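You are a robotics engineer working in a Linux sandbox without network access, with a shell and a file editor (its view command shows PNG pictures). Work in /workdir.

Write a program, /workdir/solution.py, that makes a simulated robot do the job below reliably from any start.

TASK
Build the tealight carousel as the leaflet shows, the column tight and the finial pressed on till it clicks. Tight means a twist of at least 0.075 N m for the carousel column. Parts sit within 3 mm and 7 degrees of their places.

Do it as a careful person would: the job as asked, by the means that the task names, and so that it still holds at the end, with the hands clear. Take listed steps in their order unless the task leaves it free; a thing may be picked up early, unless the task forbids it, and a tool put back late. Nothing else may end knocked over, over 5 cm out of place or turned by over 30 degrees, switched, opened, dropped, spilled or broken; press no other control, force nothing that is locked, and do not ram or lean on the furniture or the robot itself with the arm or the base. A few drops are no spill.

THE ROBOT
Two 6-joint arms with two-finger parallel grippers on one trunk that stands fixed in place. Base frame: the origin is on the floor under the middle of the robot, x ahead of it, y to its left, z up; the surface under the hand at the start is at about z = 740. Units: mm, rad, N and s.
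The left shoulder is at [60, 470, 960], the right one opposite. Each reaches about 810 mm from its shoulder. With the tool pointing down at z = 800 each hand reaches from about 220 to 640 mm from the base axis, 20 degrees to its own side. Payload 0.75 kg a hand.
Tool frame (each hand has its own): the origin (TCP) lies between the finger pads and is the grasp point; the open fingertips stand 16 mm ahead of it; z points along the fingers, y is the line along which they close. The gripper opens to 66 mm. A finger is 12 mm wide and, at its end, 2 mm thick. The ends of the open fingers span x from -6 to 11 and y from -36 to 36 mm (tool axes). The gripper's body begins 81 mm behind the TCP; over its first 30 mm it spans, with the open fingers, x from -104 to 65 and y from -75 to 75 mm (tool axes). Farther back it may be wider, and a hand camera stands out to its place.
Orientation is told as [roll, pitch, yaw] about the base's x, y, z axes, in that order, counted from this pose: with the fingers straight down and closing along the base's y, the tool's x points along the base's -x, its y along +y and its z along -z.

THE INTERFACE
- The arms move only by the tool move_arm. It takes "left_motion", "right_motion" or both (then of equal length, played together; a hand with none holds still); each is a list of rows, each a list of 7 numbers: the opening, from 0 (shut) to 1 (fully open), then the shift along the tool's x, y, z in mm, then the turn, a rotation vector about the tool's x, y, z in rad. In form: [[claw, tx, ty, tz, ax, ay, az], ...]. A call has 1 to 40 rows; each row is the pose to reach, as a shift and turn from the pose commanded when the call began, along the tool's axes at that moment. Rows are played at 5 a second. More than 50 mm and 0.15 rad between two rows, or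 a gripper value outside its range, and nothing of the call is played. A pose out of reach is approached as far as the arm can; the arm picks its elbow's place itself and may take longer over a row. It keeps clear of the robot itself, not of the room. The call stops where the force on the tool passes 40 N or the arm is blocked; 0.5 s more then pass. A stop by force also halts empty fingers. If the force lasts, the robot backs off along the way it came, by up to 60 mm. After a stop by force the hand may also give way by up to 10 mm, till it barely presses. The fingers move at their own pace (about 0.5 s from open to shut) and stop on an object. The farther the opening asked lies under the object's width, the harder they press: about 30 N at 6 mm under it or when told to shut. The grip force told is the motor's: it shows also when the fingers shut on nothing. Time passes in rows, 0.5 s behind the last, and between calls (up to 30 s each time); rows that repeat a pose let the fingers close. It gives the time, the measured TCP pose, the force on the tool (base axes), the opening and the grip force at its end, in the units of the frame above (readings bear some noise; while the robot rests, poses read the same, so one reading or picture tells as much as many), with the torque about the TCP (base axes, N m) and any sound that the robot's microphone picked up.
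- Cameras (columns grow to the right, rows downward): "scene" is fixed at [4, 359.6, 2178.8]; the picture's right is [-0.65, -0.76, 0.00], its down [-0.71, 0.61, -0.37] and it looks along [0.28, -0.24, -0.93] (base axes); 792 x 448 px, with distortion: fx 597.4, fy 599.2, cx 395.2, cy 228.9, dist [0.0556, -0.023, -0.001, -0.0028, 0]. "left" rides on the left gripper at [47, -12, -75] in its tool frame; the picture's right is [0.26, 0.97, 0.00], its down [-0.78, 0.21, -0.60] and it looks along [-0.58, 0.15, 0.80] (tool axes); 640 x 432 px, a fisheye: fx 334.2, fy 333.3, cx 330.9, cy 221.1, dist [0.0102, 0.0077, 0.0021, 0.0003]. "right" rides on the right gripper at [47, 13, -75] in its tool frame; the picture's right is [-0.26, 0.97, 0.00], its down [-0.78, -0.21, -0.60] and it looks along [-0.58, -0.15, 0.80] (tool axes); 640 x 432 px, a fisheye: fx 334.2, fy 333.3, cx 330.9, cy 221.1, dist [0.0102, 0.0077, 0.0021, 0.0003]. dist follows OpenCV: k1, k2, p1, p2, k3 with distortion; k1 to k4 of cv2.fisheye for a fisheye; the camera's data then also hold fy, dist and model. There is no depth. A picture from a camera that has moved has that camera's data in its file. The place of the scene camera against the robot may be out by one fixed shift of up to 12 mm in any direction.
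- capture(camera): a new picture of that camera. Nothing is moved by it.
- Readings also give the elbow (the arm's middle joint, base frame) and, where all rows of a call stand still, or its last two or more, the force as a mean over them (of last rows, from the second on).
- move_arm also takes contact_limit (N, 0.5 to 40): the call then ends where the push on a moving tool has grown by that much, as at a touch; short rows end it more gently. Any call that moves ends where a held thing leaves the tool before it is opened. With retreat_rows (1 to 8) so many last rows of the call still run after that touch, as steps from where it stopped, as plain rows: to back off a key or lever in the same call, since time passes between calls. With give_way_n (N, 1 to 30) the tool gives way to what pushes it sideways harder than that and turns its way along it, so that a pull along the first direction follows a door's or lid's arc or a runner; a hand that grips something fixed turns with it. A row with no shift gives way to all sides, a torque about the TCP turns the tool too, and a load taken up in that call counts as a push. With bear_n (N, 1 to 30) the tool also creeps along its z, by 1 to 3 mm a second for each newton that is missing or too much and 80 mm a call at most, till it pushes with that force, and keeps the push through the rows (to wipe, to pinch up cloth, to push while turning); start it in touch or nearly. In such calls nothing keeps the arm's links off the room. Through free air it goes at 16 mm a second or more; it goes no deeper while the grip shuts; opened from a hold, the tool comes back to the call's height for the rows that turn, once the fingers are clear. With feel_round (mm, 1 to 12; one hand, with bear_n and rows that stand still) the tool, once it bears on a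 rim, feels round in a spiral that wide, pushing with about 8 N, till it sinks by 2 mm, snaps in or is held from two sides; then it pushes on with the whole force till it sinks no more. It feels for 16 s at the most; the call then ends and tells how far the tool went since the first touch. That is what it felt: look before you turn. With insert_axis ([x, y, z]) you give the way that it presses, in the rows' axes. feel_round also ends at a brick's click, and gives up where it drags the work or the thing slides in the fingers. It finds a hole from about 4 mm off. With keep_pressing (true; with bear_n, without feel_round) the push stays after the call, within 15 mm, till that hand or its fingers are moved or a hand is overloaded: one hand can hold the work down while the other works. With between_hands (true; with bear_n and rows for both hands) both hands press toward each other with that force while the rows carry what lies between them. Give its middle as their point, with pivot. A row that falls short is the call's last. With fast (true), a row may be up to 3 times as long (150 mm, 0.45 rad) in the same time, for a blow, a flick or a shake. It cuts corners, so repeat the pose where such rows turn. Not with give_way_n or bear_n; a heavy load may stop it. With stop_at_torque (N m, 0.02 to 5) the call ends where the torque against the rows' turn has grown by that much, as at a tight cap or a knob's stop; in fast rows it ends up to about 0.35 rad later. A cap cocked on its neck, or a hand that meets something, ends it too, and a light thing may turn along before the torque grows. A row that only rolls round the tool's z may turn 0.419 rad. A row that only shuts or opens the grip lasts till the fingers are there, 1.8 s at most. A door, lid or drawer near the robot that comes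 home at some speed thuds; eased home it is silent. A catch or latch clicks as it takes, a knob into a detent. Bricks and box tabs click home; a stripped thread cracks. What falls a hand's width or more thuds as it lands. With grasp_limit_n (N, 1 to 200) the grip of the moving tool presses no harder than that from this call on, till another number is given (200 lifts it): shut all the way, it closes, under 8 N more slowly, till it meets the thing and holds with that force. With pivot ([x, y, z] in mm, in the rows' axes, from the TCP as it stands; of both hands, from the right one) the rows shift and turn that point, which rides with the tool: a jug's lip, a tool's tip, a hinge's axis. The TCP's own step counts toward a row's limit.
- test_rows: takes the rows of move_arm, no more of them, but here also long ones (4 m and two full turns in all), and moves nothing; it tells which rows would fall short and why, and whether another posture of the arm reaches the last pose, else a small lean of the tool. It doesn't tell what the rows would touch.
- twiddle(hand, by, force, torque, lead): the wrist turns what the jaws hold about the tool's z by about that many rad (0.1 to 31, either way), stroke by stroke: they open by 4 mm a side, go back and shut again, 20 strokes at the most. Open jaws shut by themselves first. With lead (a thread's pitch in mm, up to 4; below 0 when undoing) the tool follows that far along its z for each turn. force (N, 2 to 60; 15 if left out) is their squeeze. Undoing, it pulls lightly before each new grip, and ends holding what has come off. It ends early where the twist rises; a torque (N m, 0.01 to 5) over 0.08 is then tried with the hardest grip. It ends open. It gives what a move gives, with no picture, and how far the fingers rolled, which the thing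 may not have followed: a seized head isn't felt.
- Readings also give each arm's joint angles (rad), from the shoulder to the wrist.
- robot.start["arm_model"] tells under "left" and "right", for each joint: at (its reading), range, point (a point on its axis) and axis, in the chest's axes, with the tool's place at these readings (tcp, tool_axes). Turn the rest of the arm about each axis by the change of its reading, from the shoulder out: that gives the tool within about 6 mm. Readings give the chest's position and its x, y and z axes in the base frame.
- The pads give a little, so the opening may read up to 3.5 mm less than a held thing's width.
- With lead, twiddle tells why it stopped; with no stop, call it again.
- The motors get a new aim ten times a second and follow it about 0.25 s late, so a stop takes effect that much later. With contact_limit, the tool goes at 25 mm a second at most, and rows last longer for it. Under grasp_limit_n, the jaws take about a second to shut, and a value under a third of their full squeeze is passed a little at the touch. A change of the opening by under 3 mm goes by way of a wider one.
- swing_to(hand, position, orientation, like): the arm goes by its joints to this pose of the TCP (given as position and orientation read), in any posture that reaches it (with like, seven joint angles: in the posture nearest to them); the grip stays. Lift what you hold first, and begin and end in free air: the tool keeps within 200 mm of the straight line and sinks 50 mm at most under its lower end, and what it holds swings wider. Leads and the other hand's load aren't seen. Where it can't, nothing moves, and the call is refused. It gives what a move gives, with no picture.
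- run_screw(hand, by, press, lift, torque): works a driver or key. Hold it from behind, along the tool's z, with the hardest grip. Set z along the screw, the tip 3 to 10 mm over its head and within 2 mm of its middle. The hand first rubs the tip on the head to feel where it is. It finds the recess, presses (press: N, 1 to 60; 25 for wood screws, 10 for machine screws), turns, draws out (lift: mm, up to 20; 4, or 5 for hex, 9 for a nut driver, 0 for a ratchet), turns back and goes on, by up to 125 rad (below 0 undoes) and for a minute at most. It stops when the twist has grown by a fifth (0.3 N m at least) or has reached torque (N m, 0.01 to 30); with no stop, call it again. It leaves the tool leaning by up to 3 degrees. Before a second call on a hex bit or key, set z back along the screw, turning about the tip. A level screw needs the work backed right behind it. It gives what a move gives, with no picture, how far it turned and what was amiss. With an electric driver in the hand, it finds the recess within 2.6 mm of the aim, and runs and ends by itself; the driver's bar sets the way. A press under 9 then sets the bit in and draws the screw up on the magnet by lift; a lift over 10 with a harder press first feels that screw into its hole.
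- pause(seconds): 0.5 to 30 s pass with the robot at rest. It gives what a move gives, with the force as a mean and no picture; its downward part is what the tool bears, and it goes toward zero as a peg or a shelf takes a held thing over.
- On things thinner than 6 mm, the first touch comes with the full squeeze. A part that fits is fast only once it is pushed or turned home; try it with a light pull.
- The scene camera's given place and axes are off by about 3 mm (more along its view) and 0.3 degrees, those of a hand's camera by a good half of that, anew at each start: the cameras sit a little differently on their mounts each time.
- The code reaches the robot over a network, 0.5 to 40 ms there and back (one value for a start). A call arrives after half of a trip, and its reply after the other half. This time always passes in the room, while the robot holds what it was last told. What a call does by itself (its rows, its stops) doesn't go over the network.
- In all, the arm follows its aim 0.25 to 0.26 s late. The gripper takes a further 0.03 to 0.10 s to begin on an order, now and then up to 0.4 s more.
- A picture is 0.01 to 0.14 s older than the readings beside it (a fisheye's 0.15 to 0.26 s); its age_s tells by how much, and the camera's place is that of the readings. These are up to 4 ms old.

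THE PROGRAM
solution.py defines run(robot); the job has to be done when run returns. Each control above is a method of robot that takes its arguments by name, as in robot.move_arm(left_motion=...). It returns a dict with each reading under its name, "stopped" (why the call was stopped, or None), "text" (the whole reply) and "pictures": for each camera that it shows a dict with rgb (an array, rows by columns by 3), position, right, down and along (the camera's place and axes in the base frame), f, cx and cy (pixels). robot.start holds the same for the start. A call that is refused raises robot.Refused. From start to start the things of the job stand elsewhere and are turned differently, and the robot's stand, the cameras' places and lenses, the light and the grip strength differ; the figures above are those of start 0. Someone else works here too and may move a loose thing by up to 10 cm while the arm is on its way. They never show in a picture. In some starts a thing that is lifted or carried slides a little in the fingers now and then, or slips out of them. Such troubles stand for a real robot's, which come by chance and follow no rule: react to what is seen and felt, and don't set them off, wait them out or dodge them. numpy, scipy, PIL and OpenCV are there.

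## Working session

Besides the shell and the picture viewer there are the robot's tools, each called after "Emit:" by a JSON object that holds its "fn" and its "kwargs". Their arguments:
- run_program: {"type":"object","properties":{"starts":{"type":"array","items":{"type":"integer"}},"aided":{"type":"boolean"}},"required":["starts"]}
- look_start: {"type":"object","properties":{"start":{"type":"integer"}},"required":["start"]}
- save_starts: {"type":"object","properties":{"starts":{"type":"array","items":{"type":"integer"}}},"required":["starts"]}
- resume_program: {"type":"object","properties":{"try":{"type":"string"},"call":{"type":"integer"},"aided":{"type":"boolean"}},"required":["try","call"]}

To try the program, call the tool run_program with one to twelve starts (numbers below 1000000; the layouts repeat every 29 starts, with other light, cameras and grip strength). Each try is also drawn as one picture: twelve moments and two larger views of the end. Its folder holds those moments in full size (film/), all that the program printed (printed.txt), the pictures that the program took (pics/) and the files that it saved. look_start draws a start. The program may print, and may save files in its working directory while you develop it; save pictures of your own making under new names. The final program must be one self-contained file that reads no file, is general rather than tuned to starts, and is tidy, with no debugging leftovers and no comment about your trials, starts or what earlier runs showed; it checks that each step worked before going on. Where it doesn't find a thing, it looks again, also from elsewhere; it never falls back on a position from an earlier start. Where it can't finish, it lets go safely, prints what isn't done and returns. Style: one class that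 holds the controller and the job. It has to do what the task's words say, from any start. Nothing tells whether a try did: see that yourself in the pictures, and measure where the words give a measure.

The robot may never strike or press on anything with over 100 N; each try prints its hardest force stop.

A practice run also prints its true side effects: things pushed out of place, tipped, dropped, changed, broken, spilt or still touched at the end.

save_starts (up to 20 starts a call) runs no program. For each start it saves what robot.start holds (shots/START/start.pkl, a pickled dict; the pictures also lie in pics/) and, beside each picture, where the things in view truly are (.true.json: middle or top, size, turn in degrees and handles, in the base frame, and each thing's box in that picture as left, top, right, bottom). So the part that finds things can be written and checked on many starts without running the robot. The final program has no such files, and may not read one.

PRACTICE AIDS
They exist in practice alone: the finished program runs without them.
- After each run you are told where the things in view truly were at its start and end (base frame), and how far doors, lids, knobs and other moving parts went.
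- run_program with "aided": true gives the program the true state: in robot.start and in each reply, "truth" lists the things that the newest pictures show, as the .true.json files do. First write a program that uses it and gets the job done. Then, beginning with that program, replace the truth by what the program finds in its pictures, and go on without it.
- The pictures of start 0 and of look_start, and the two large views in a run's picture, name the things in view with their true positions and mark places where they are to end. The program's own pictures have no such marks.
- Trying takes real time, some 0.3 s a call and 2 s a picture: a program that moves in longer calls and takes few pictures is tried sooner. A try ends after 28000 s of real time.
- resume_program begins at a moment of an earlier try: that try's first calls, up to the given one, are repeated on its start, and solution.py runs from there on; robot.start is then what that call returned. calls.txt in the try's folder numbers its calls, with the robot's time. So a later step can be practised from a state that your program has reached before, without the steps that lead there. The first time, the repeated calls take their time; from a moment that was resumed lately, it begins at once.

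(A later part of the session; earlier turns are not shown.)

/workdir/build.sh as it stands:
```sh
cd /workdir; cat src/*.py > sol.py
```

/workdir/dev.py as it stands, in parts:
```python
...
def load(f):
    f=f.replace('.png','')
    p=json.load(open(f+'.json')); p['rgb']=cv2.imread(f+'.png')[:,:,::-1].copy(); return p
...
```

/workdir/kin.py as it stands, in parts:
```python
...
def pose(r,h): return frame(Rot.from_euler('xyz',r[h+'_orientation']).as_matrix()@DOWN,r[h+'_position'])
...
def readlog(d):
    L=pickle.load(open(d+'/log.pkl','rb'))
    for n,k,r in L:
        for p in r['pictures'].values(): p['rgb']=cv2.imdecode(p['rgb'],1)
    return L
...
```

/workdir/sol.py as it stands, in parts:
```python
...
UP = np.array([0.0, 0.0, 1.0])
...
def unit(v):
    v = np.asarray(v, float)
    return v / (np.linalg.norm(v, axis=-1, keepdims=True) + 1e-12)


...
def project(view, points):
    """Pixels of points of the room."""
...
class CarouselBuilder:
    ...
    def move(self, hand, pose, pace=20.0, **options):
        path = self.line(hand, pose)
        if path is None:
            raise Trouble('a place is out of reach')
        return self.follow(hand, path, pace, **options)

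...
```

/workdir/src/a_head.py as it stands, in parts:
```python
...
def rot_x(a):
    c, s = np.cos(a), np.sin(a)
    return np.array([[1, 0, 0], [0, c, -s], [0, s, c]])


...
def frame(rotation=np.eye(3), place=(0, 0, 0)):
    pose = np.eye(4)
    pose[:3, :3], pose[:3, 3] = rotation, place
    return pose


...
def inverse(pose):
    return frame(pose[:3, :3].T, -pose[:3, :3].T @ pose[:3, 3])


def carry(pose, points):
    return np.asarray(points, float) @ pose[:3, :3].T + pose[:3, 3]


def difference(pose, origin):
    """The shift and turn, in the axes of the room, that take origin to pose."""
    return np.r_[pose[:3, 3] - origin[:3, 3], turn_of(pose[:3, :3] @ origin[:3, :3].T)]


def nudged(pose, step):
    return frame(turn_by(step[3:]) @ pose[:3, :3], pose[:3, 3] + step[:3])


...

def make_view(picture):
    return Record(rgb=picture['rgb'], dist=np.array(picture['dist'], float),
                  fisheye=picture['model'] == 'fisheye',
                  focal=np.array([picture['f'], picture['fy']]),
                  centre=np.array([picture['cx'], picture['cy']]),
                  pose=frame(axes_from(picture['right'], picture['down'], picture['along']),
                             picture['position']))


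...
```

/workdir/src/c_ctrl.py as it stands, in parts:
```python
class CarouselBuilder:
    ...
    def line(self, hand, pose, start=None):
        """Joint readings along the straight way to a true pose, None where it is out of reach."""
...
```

```bash
cd /workdir; cat $(ls -d runs/*_start0 | tail -1)/printed.txt | awk 'NR<14 || NR%4==0 || /settle/' | cut -c1-150
```

```text
0 start left True 0.2 [-1.06 -0.07  2.83 -0.77 -0.25  1.24]
1 park left True 39.4 [ 0.05 -3.67  2.61  0.2   0.02 -0.07]
2 start right True 0.4 [-1.31  1.56 -2.26 -0.74 -1.46  0.54]
3 park right True 42.7 [ 2.88  4.67  2.94  0.04 -0.29 -0.1 ]
4 hub right True 20.4 [-4.94 -3.18 -7.03 -0.32  1.19 -1.26]
5 hub right True 13.1 [-0.92 -2.61 -0.72 -0.49  0.03 -0.02]
6 hub right True 11.6 [ 1.49 -1.07  0.48 -0.29  0.09 -0.02]
7 hub right True 25.8 [-1.95 -1.25  0.08  0.05  0.25 -0.  ]
8 hub right True 14.4 [-0.39 -1.08  0.44  0.09  0.17  0.12]
9 hub right True 16.4 [-0.26  0.38  0.24  0.41 -0.11 -0.04]
10 tulip right True 6.9 [ 0.13  0.31  0.41  0.17 -0.28  0.16]
11 tulip right True 10.2 [-0.62  0.93 -0.42  0.19 -0.09 -0.11]
12 tulip right True 8.6 [ 0.14 -0.4  -0.2   0.05 -0.06  0.25]
15 tulip right True 1.1 [-0.08 -0.35 -0.31 -0.06 -0.04  0.07]
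19 tea right True 2.1 [-0.07 -0.41  0.1  -0.04 -0.02 -0.05]
23 vane88 right True 7.3 [-0.07 -0.57 -0.37 -0.06 -0.12  0.14]
27 vane88 right True 13.5 [-0.45  0.17  0.12 -0.13  0.26  0.03]
31 vane27 right True 30.9 [-0.85 -0.31 -0.61  0.33 -0.15 -0.08]
35 base right True 5.7 [ 0.32 -0.12 -0.25  0.16 -0.03 -0.12]
39 base right True 2.1 [ 0.21  0.01 -0.33  0.    0.11  0.02]
40 settle right True 2.5 [-0.08 -0.24  0.33 -0.02  0.09 -0.02]
   settle False 8 [-0.39  0.25  0.04] [-0.17  0.53 -0.21] [-1.48  0.83  1.16  4.02 -0.02 -2.92]
41 settle right True 4.6 [ 0.09  0.2  -0.22 -0.11  0.01  0.01]
   settle True 4 [ 0.1   0.01 -0.11] [ 0.02 -0.04  0.1 ] [ 2.48 -1.75  4.16 -3.29 -4.29  4.63]
42 settle right True 2.6 [-0.02  0.24  0.15  0.04 -0.09 -0.03]
   settle True 2 [-0.03 -0.25 -0.01] [-0.12 -0.53 -0.23] [ 1.56 -1.09  2.51 -1.74 -4.73  3.37]
43 settle right True 2.0 [ 0.01 -0.16  0.25 -0.04  0.03 -0.07]
   settle False 8 [ 0.26  0.26 -0.42] [ 0.32  0.53 -0.65] [-2.61 -2.19  3.15  1.72 -1.74 -1.08]
44 settle right True 2.7 [-0.33  0.2  -0.08 -0.06  0.02  0.05]
   settle False 8 [-0.99  0.81 -0.33] [-0.66  0.64 -0.25] [-1.02 -0.2   2.95  1.81 -2.94  0.36]
45 settle right True 4.0 [ 0.23  0.06  0.15  0.11 -0.08 -0.07]
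   settle True 3 [-0.03 -0.18  0.4 ] [-0.35 -0.33  0.21] [-3.26 -1.44  2.24  2.71 -3.07 -2.9 ]
46 settle right True 3.0 [ 0.04 -0.09  0.13 -0.05  0.09 -0.02]
   settle True 1 [-0.05  0.05 -0.11] [ 0.04  0.22 -0.17] [-3.02 -1.    1.84  2.28 -2.54 -3.42]
47 settle right True 1.6 [-0.03 -0.09 -0.13 -0.08  0.02  0.03]
   settle True 6 [ 0.06 -0.18  0.2 ] [ 0.11 -0.01  0.33] [ 1.06 -0.07  0.1  -1.29 -0.34 -1.05]
48 settle right True 2.4 [ 0.19 -0.26 -0.01  0.04  0.06 -0.01]
   settle False 8 [-0.09  0.05 -0.21] [-0.2   0.26 -0.14] [-3.15 -0.4   2.17  2.84 -4.48 -3.38]
49 settle right True 1.4 [-0.02  0.06  0.13  0.03 -0.08 -0.  ]
   settle True 5 [ 0.26 -0.14 -0.06] [ 0.18 -0.24 -0.25] [-2.02  1.16 -3.33 -1.53  0.69 -4.88]
50 settle right True 1.7 [-0.21 -0.06  0.06 -0.08  0.04  0.02]
   settle True 6 [-0.02 -0.22  0.09] [ 0.24 -0.08  0.05] [-0.42  2.52 -0.4  -0.88 -1.07 -1.33]
51 settle right True 8.2 [ 0.1   0.6  -0.1   0.16 -0.12 -0.02]
   settle False 8 [-0.15 -0.06 -0.01] [-0.4  -0.85  0.02] [-2.61 -0.4   0.11  0.28 -1.38 -3.99]
55 claw right True 3.8 [ 0.17 -0.06  0.24 -0.    0.06 -0.05]
59 deck left True 10.3 [-0.71  1.72 -0.25 -0.12 -0.21  0.1 ]
63 vane0 left True 4.9 [-0.06 -0.96 -0.48  0.17  0.08 -0.05]
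67 vane0 left True 11.8 [-0.55  0.34 -0.36  0.32  0.12 -0.03]
71 finial left True 1.4 [-0.39  0.26 -0.4   0.03  0.12 -0.03]
75 vane34 left True 8.8 [-0.24 -0.86 -0.63  0.25 -0.33 -0.3 ]
79 vane34 left True 6.4 [ 0.66  0.72 -0.53 -0.21 -0.06 -0.16]
83 column left True 12.0 [-0.84  0.61  0.07  0.14 -0.03 -0.07]
87 claw left True 16.1 [-0.16  0.21  1.07 -0.08 -0.05  0.1 ]
91 claw left True 1.1 [-0.12  0.16  0.06 -0.02 -0.06  0.03]
95 grip left True 8.4 [ 0.03  0.37 -0.63 -0.15  0.01 -0.08]
99 grip left True 5.1 [ 0.17  0.37 -0.39 -0.13 -0.   -0.05]
103 grip left True 3.0 [-0.    0.15 -0.4  -0.09 -0.01 -0.02]
```

```bash
cd /workdir; cp runs/007_start0/views.pkl views0.pkl; cat > vw.py <<'EOF'
from sol import *
import pickle
np.set_printoptions(precision=2,suppress=True,linewidth=170)
def save(f,rgb): cv2.imwrite(f,np.ascontiguousarray(rgb[:,:,::-1]))
def tile(ims,cols,f='v/a.png'):
    H=max(i.shape[0] for i in ims);W=max(i.shape[1] for i in ims)
    ims=[cv2.copyMakeBorder(i,0,H-i.shape[0],0,W-i.shape[1],cv2.BORDER_CONSTANT) for i in ims]
    while len(ims)%cols: ims.append(np.zeros_like(ims[0]))
    save(f,np.vstack([np.hstack(ims[i:i+cols]) for i in range(0,len(ims),cols)]))
def aimed(v,P,half,n=300):
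    """pinhole view aimed at P, upright; returns image and a projector"""
    P=np.array(P,float); c=v.pose[:3,3]; z=unit(P-c); x=np.cross(z,UP); x=unit(x) if np.linalg.norm(x)>.05 else -v.pose[:3,0]; y=np.cross(z,x); d=np.linalg.norm(P-c)
    g=(np.arange(n)-(n-1)/2)*2*half/n; G=P+g[None,:,None]*x+g[:,None,None]*y
    uv=project(v,G).astype(np.float32); im=cv2.remap(v.rgb,uv[...,0],uv[...,1],cv2.INTER_CUBIC)
    def pr(X):
        X=np.asarray(X,float)-c; s=d/(X@z); return np.stack([X@x*s,X@y*s],-1)*n/2/half+(n-1)/2
    return im,pr
EOF
python3 -c "
from vw import *
V=pickle.load(open('views0.pkl','rb')); ims=[]
for tag,P,h in (('hub',(564,-160,758),42),('tulip',(312,-192,767),28),('vane88',(456,-175,762),55),('vane0',(405,255,769),55),('finial',(417,315,758),25)):
    for v in [v for v in V if v.tag==tag]: ims.append(aimed(v,P,h)[0])
tile(ims,6)
"
```

```text
(no output)
```

View /workdir/v/a.png

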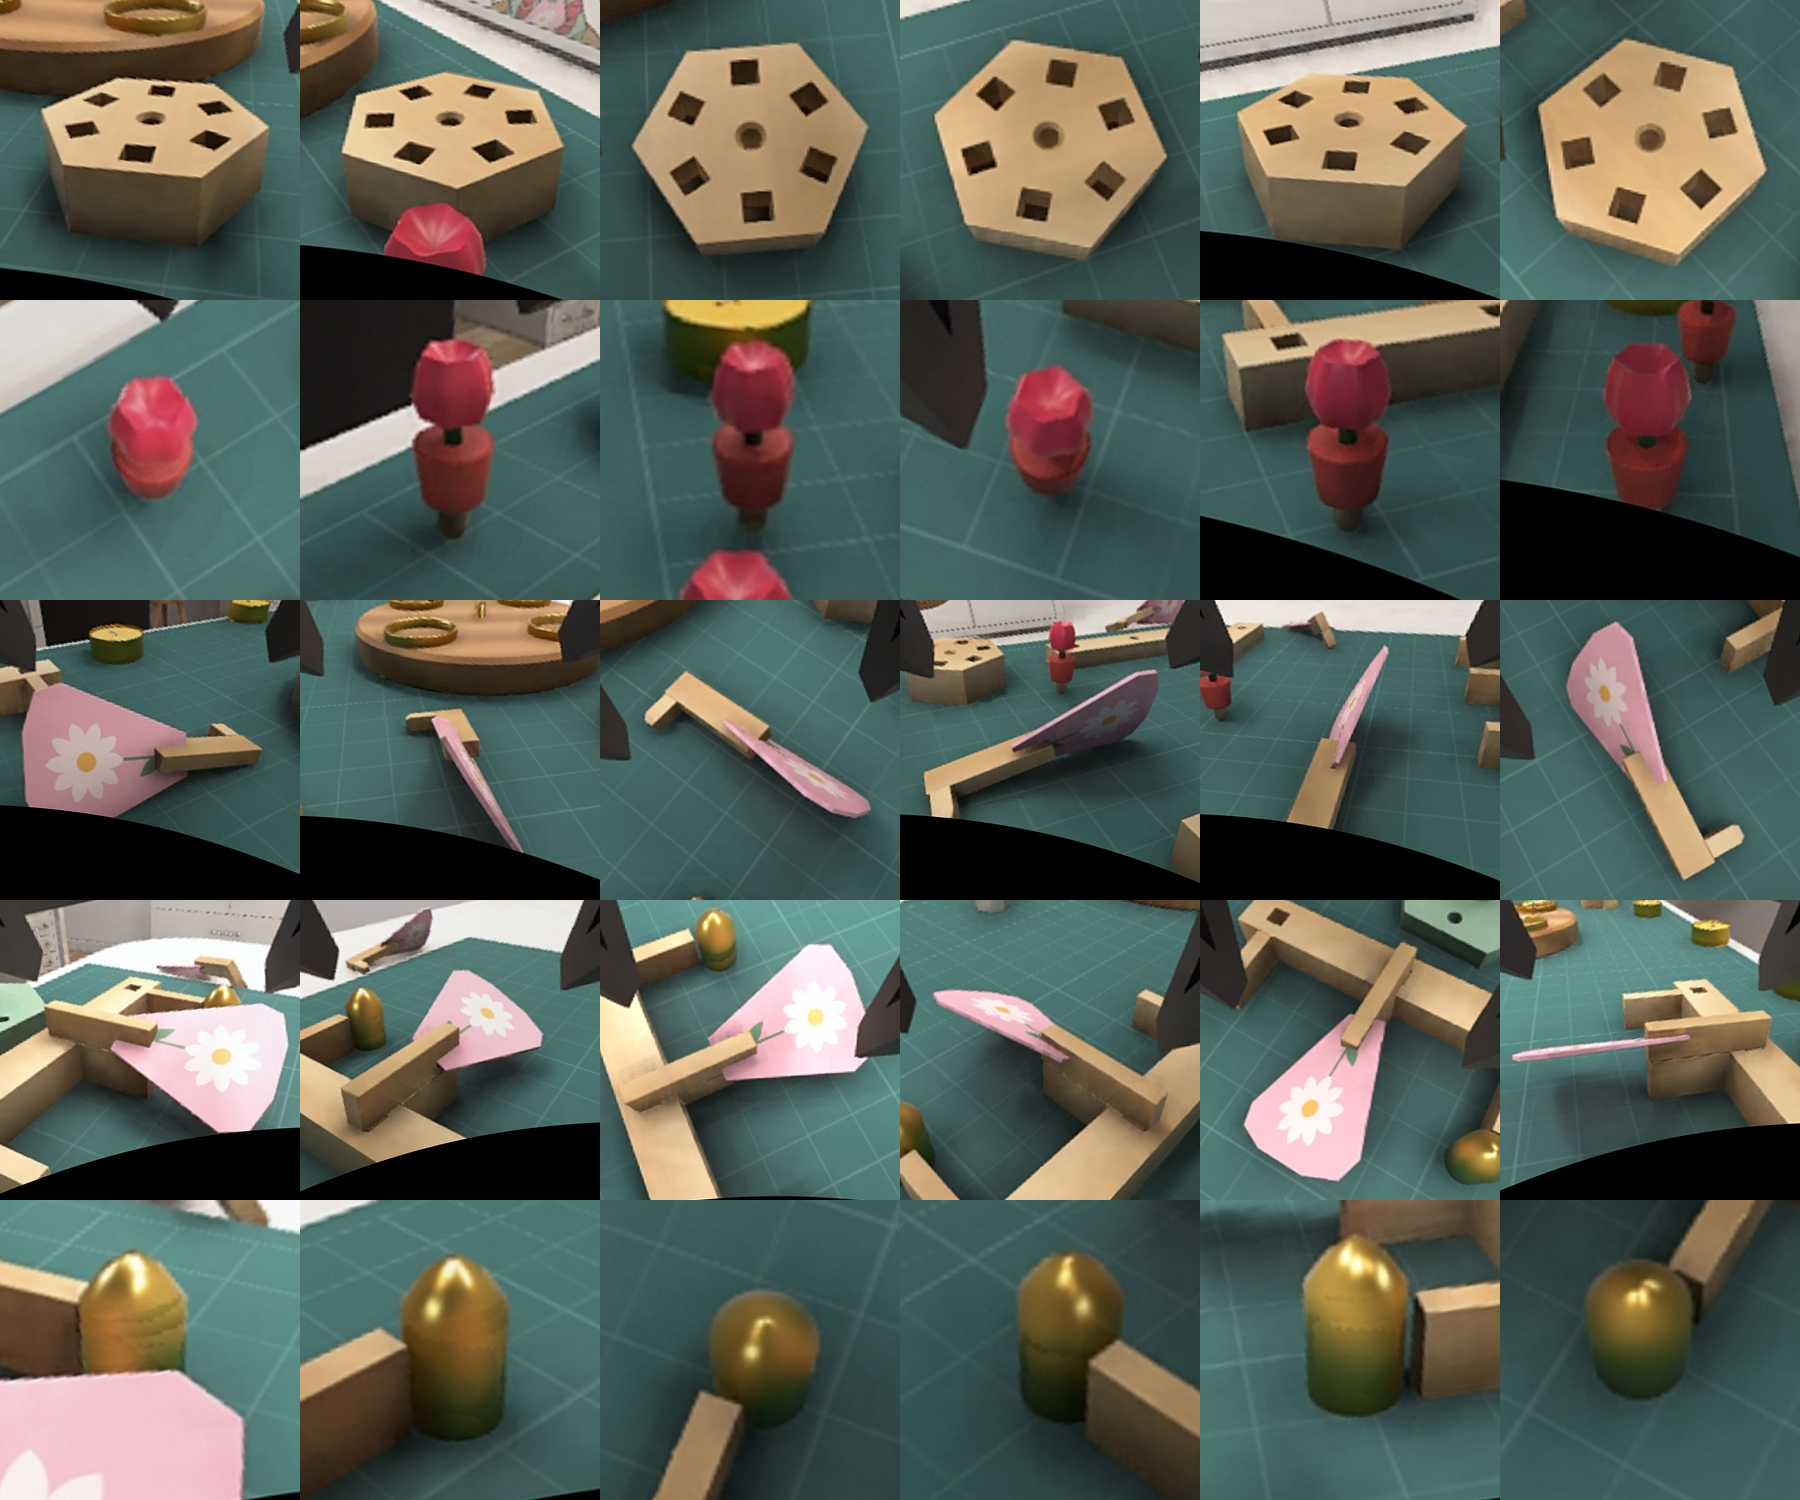

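```bash
cd /workdir; python3 -c "
from vw import *
V=pickle.load(open('views0.pkl','rb')); ims=[]
for tag,P,h in (('tea',(322,-122,756),30),('deck',(293,264,761),52),('column',(574,150,805),75),('base',(509,-19,764),75),('vane34',(370,420,747),55)):
    for v in [v for v in V if v.tag==tag]: ims.append(aimed(v,P,h)[0])
tile(ims,6)
ims=[]
for v in [v for v in V if v.tag=='grip']:
    im,pr=aimed(v,carry(v.other,[0,0,-60]),130,440); im=((im/255)**.55*255).astype(np.uint8)
    for d,c in zip(np.eye(3),((255,0,0),(0,255,0),(0,0,255))): a,b=pr(carry(v.other,[[0,0,0],d*16])).astype(int); cv2.line(im,a,b,c,1)
    ims.append(im)
tile(ims,4,'v/b.png')
"
```

```text
(no output)
```

View /workdir/v/a.png

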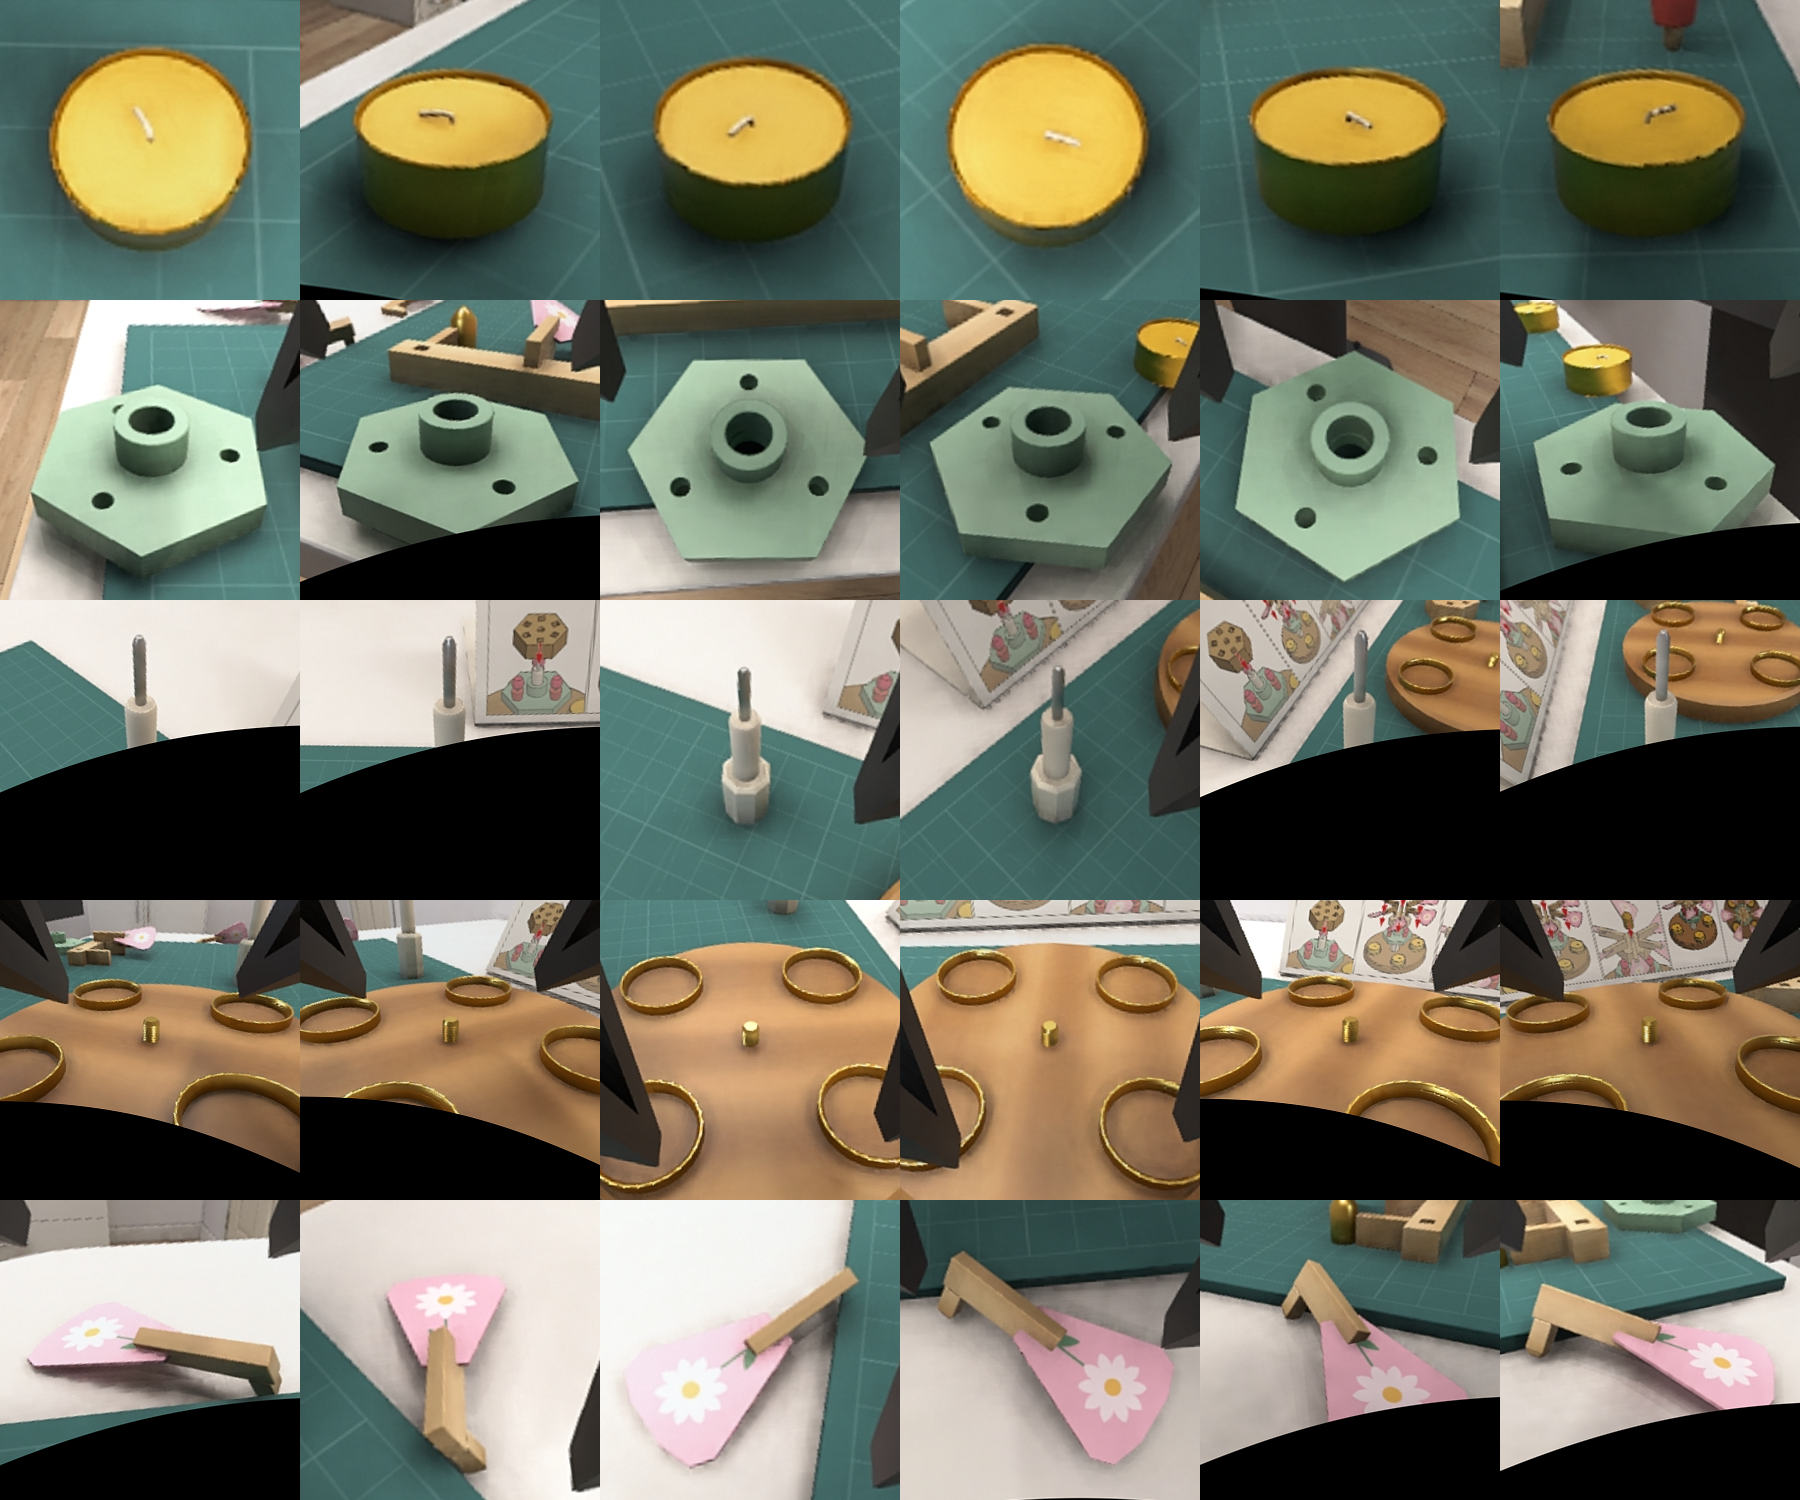

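View /workdir/v/b.png

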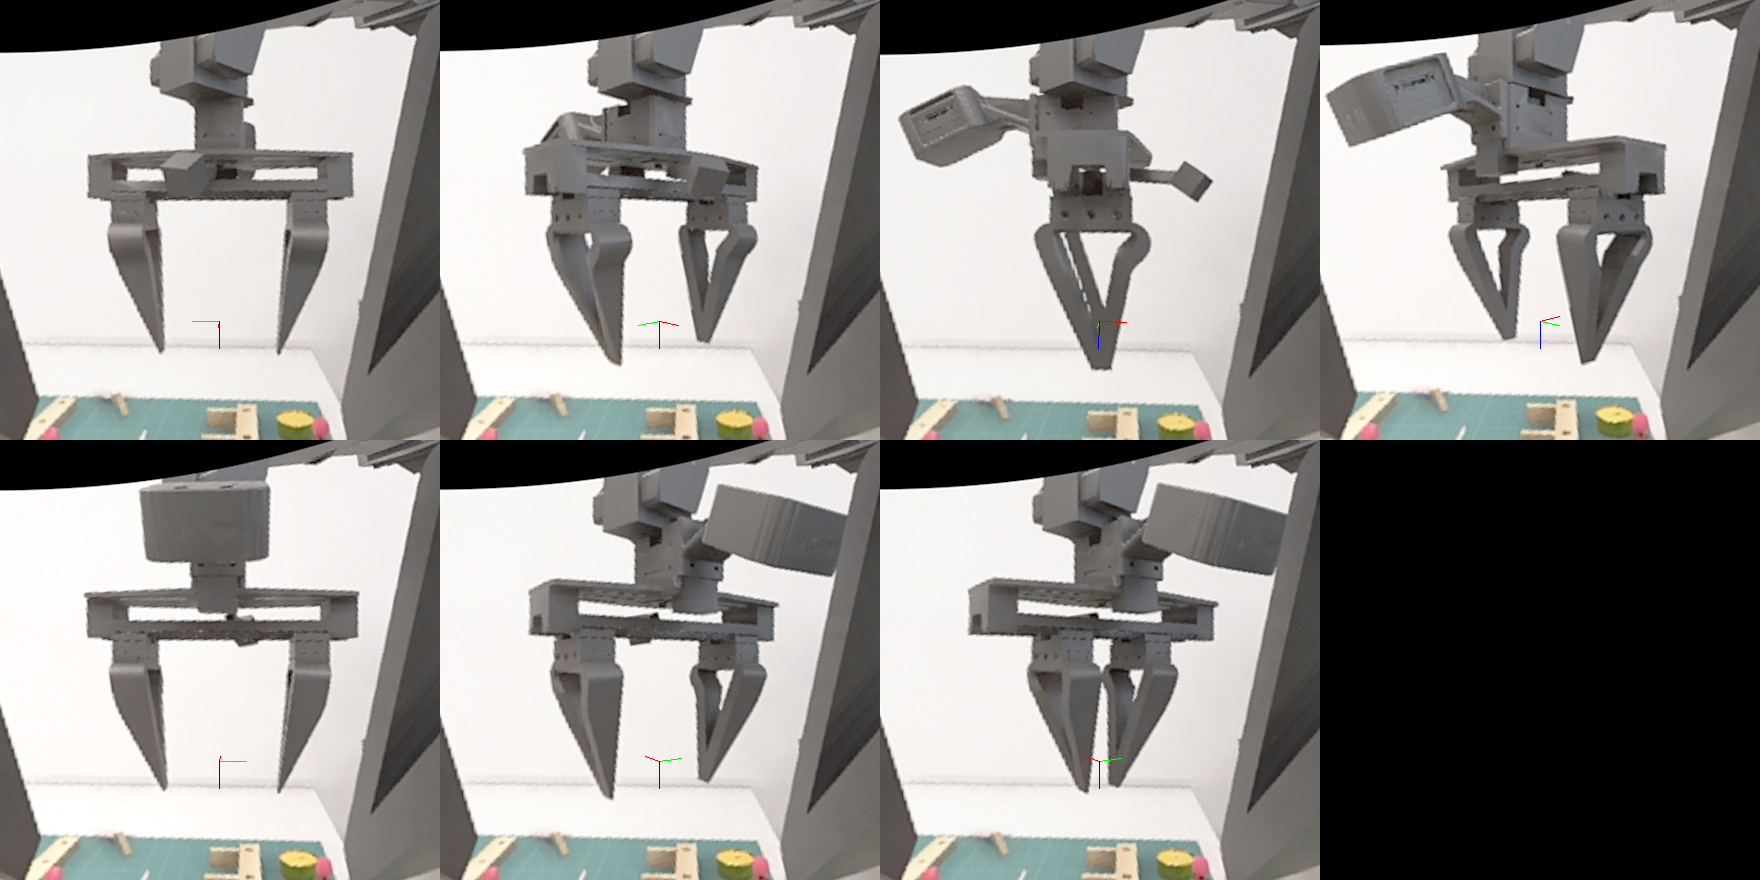

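```bash
cd /workdir
cat > src/b1_shapes.py <<'EOF'


# --------------------------------------------------------------------- shapes
def ring(radius, z, sides, phase=0.0, centre=(0, 0)):
    angles = phase + np.arange(sides) * 2 * np.pi / sides
    return np.c_[centre[0] + radius * np.cos(angles), centre[1] + radius * np.sin(angles), np.full(sides, z)]


def lathe(profile, sides=24, phase=0.0, centre=(0, 0)):
    """The corners of a turned body, from pairs of radius and height."""
    return np.vstack([ring(r, z, sides, phase, centre) for r, z in profile])


def box(xs, ys, zs):
    return np.array([(x, y, z) for x in xs for y in ys for z in zs], float)


def make_shape(solids, rims=(), spacing=2.0):
    """A thing made of convex solids, each its corners and its colour, and of the rims of
    holes in its upper faces. Holds points along its edges and over its skin."""
    planes, edges, skin = [], [], []
    for number, (corners, colour) in enumerate(solids):
        hull = ConvexHull(corners)
        planes.append(np.unique(hull.equations.round(5), axis=0))
        for face, neighbours in enumerate(hull.neighbors):
            a, b, c = corners[hull.simplices[face]]
            normal = hull.equations[face, :3]
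            for other in neighbours[neighbours > face]:
                if normal @ hull.equations[other, :3] < .9999:
                    ends = corners[np.intersect1d(hull.simplices[face], hull.simplices[other])]
                    edges.append((*ends, normal, hull.equations[other, :3], number))
            skin.append((a, b, c, normal, [number, colour, np.linalg.norm(np.cross(b - a, c - a)) / 2]))
    for rim in rims:
        edges += [(a, b, UP, UP, -1) for a, b in zip(rim, np.roll(rim, -1, 0))]
    start, end, first, second, owner = map(np.array, zip(*edges))
    counts = np.maximum(np.round(np.linalg.norm(end - start, axis=1) / spacing), 1).astype(int)
    edge = np.repeat(np.arange(len(counts)), counts)
    share = np.concatenate([(np.arange(n) + .5) / n for n in counts])[:, None]
    shape = Record(planes=planes, corners=np.vstack([c for c, _ in solids]),
                   points=start[edge] + (end - start)[edge] * share, along=unit(end - start)[edge],
                   first=first[edge], second=second[edge], owner=owner[edge])
    shape.sharp = ((shape.first * shape.second).sum(1) < .6) | (shape.owner < 0)
    a, b, c, normal, facts = map(np.array, zip(*skin))
    area = np.cumsum(facts[:, 2])
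    count = int(min(area[-1] / 4, 1500))
    face = np.searchsorted(area, (np.arange(count) + .5) * area[-1] / count)
    u, v = (np.arange(count)[:, None] * [.7548777, .5698403] % 1).T[:, :, None]
    u, v = np.where(u + v > 1, 1 - u, u), np.where(u + v > 1, 1 - v, v)
    points = a[face] + (b - a)[face] * u + (c - a)[face] * v
    outside = depth_inside(shape, points + .2 * normal[face]) < 0
    shape.skin, shape.normals = points[outside], normal[face][outside]
    shape.colours = facts[face, 1][outside].astype(int)
    shape.middle = (shape.corners.min(0) + shape.corners.max(0)) / 2
    shape.radius = np.linalg.norm(shape.corners - shape.middle, axis=1).max()
    return shape


def depth_inside(shape, points):
    """How deep points, in the shape's own frame, lie in it; below 0 outside."""
    return -np.min([(points @ p[:, :3].T + p[:, 3]).max(-1) for p in shape.planes], axis=0)


def hidden_by(shape, eye, points, margin=-.15):
    """Which points the shape, grown by margin, hides from the eye (all in its own frame)."""
    hidden = np.zeros(len(points), bool)
    for planes in shape.planes:
        at_eye = planes[:, :3] @ eye + planes[:, 3] - margin
        rate = (points - eye) @ planes[:, :3].T
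        crossing = -at_eye / np.where(np.abs(rate) < 1e-9, 1e-9, rate)
        enters = np.where(rate < 0, crossing, 0).max(1)
        hidden |= np.maximum(enters, 0) < np.where(rate >= 0, crossing, 1).min(1, initial=1)
    return hidden


def in_sight(view, points, screens=()):
    """Which points of the room the view shows, given screens: pairs of shape and pose."""
    pixels = project(view, points)
    eye = view.pose[:3, 3]
    shown = ((pixels > 4) & (pixels < np.array(view.rgb.shape[1::-1]) - 5)).all(1)
    shown &= (points - eye) @ view.pose[:3, 2] > 5
    for shape, pose in list(screens) + view.screens:
        back = inverse(pose)
        centre = carry(pose, shape.middle) - eye
        rays = points - eye
        share = np.clip(rays @ centre / (rays * rays).sum(1), 0, 1)
        near = shown & (np.linalg.norm(rays * share[:, None] - centre, axis=1) < shape.radius + 2)
        if near.any():
            shown[near] = ~hidden_by(shape, carry(back, eye), carry(back, points[near]), .7)
    return shown


def visible_edges(view, shape, pose, screens=()):
    """Indices of the shape's edge points that the view shows as outline or crease."""
    eye = carry(inverse(pose), view.pose[:3, 3])
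    towards = eye - shape.points
    first, second = (towards * shape.first).sum(1) > 0, (towards * shape.second).sum(1) > 0
    index = np.flatnonzero((first != second) | (first & shape.sharp))
    lifted = shape.points[index] + .3 * unit(shape.first[index] + shape.second[index])
    index = index[~hidden_by(shape, eye, lifted)]
    return index[in_sight(view, carry(pose, shape.points[index]), screens)]


def sample(image, pixels):
    flat = pixels.reshape(-1, pixels.shape[-2], 2).astype(np.float32)
    values = cv2.remap(image, flat[..., 0], flat[..., 1], cv2.INTER_LINEAR, borderMode=cv2.BORDER_REPLICATE)
    return values.reshape(pixels.shape[:-1] + image.shape[2:])


def match_edges(view, points, along, reach):
    """Looks up to reach pixels to either side of model edges for edges in the picture. Gives
    how far off they lie, how clear they are, and how that offset grows as the points move."""
    pixels = project(view, points)
    tangent = unit(project(view, points + .2 * along) - pixels)
    normal = tangent[:, ::-1] * [-1, 1]
    steps = np.arange(-reach - 2, reach + 2.1, .5)
    across = pixels[:, None] + normal[:, None] * steps[:, None]
    colour = sum(sample(view.tones, across + tangent[:, None] * d) for d in (-1.2, 0, 1.2)) / 3
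    change = np.linalg.norm(colour[:, 6:] + colour[:, 5:-1] - colour[:, 1:-5] - colour[:, :-6], axis=2) / 2
    offsets, inner = steps[4:-4], change[:, 1:-1]
    peaks = (inner >= change[:, :-2]) & (inner > change[:, 2:])
    best = (peaks * np.minimum(inner, 1.5 * np.sqrt(10 * inner)) * np.exp(-(offsets / reach) ** 2)).argmax(1)
    rows = np.arange(len(points))
    before, at, after = (change[rows, best + i] for i in range(3))
    fine = np.clip(.5 * (before - after) / np.minimum(before - 2 * at + after, -1e-6), -.5, .5)
    clarity = peaks[rows, best] * np.clip((at - 3) / 12, 0, 1)
    slope = np.stack([((project(view, points + step) - pixels) * normal).sum(1) * 10
                      for step in .1 * np.eye(3)], 1)
    return offsets[best] + .5 * fine, clarity, slope


def fit_edges(sightings, shape, pose, spread, reaches=(6, 4, 3, 2, 2), screens=(), anchor=None):
    """Moves a pose till the shape's edges lie on those of the views. spread tells how far, in
    its own axes, it may shift and turn from anchor. Gives the pose, the share of the edges
    that were found, and the number that were looked for."""
    anchor = pose if anchor is None else anchor
    axes = np.kron(np.eye(2), anchor[:3, :3])
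    stiffness = axes @ np.diag(1 / np.square(spread)) @ axes.T
    agreement, total = 0.0, 0
    for reach in reaches:
        found = []
        for view in sightings:
            index = visible_edges(view, shape, pose, screens)
            if len(index):
                points = carry(pose, shape.points[index])
                offset, clarity, slope = match_edges(view, points, shape.along[index] @ pose[:3, :3].T, reach)
                found.append(np.c_[slope, np.cross(points - pose[:3, 3], slope), offset, clarity])
        if not found:
            return pose, 0.0, 0
        found = np.vstack(found)
        slopes, offset, clarity = found[:, :6], found[:, 6], found[:, 7]
        drift, step = difference(pose, anchor), np.zeros(6)
        for scale in (reach, reach / 2, reach / 3, reach / 3):
            weighted = slopes.T * clarity / (1 + ((offset - slopes @ step) / scale) ** 2) ** 2 * .5
            step = np.linalg.solve(weighted @ slopes + stiffness, weighted @ offset - stiffness @ drift)
        pose = nudged(pose, step)
        total = len(offset)
        agreement = np.mean(np.minimum(2 * clarity, 1) * (np.abs(offset - slopes @ step) < 1))
    return pose, agreement, total
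EOF
python3 - <<'EOF'
import re
s=open('/workdir/src/a_head.py').read()
s=s.replace("""def make_view(picture):
    return Record(rgb=picture['rgb'], dist""","""def make_view(picture):
    red, green, blue = cv2.split(picture['rgb'].astype(np.float32))
    tones = cv2.merge([.7 * (red + green + blue) / 3, red - green, .7 * ((red + green) / 2 - blue)])
    return Record(rgb=picture['rgb'], tones=tones, screens=[], dist""").replace("screens=[], dist","screens=[],\n                  dist")
open('/workdir/src/a_head.py','w').write(s)
EOF
sh build.sh; cat >> vw.py <<'EOF'
def upgrade(v):
    red, green, blue = cv2.split(v.rgb.astype(np.float32))
    v.tones = cv2.merge([.7 * (red + green + blue) / 3, red - green, .7 * ((red + green) / 2 - blue)]); v.screens=[]
    return v
def ortho(v,T,a,b,s=4,tick=10,gam=1):
    """picture resampled on the xy plane of frame T"""
    X,Y=np.meshgrid(np.arange(a[0],a[1],1/s),np.arange(b[1],b[0],-1/s)); uv=project(v,carry(T,np.stack([X,Y,0*X],-1))).astype(np.float32)
    im=cv2.remap(v.rgb,uv[...,0],uv[...,1],cv2.INTER_CUBIC); im=((im/255)**gam*255).astype(np.uint8); o=im.copy()
    for x in range(int(np.ceil(a[0]/tick))*tick,int(a[1]),tick): u=int((x-a[0])*s); cv2.line(o,(u,0),(u,9999),(0,0,255)); cv2.putText(im,str(x),(u+1,10),0,.33,(255,0,0))
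    for y in range(int(np.ceil(b[0]/tick))*tick,int(b[1]),tick): u=int((b[1]-y)*s); cv2.line(o,(0,u),(9999,u),(0,0,255)); cv2.putText(im,str(y),(0,u-1),0,.33,(255,0,0))
    return cv2.addWeighted(im,.78,o,.22,0)
def overlay(v,shape,pose,half=None,n=300,extra=()):
    im,pr=aimed(v,carry(pose,shape.middle),half or shape.radius*1.2,n)
    for k,(s,p) in enumerate([(shape,pose)]+list(extra)):
        i=visible_edges(v,s,p)
        for u in pr(carry(p,s.points[i])): cv2.circle(im,(int(u[0]*16),int(u[1]*16)),12,(0,0,255) if k==0 else (255,255,0),-1,cv2.LINE_AA,4)
    return im
EOF
python3 -c "
from vw import *
V=pickle.load(open('views0.pkl','rb')); G=[v for v in V if v.tag=='grip']
F=lambda x,y,p:frame(np.c_[x,y,np.cross(x,y)],p)
a=ortho(G[0],G[0].other@F([0,1,0],[0,0,-1],[0,0,0]),(-90,90),(-25,170),3,gam=.55)
b=ortho(G[2],G[2].other@F([1,0,0],[0,0,-1],[0,0,0]),(-125,80),(-25,170),3,gam=.55)
c=ortho(G[2],G[2].other@F([1,0,0],[0,0,-1],[0,36,0]),(-45,45),(-25,90),5,gam=.55)
tile([a,b,c],3)
W=[v for v in V if v.tag=='vane0']; T=frame(np.eye(3),[405,255,769])
a=ortho(W[2],T@F([1,0,0],[0,1,0],[0,0,6]),(-55,55),(-30,30),6)
b=ortho(W[5],T@F([1,0,0],[0,0,1],[0,3,0]),(-55,55),(-25,25),6)
c=ortho(W[2],T@frame(rot_x(-.52),[0,0,3]),(-55,55),(-30,30),6)
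d=ortho(W[4],T@frame(rot_x(-.52),[0,0,3]),(-55,55),(-30,30),6)
tile([a,b,c,d],2,'v/b.png'); print([w.pose[:3,3]-T[:3,3] for w in W])
"
```

```text
[array([ 48.48, -97.36,  65.45]), array([-87.75, -62.07,  65.95]), array([-19.99, -42.67, 121.39]), array([-73.91,  75.48,  94.1 ]), array([ 43.31,  24.77, 122.7 ]), array([ 24.  , 105.36,  65.7 ])]
```

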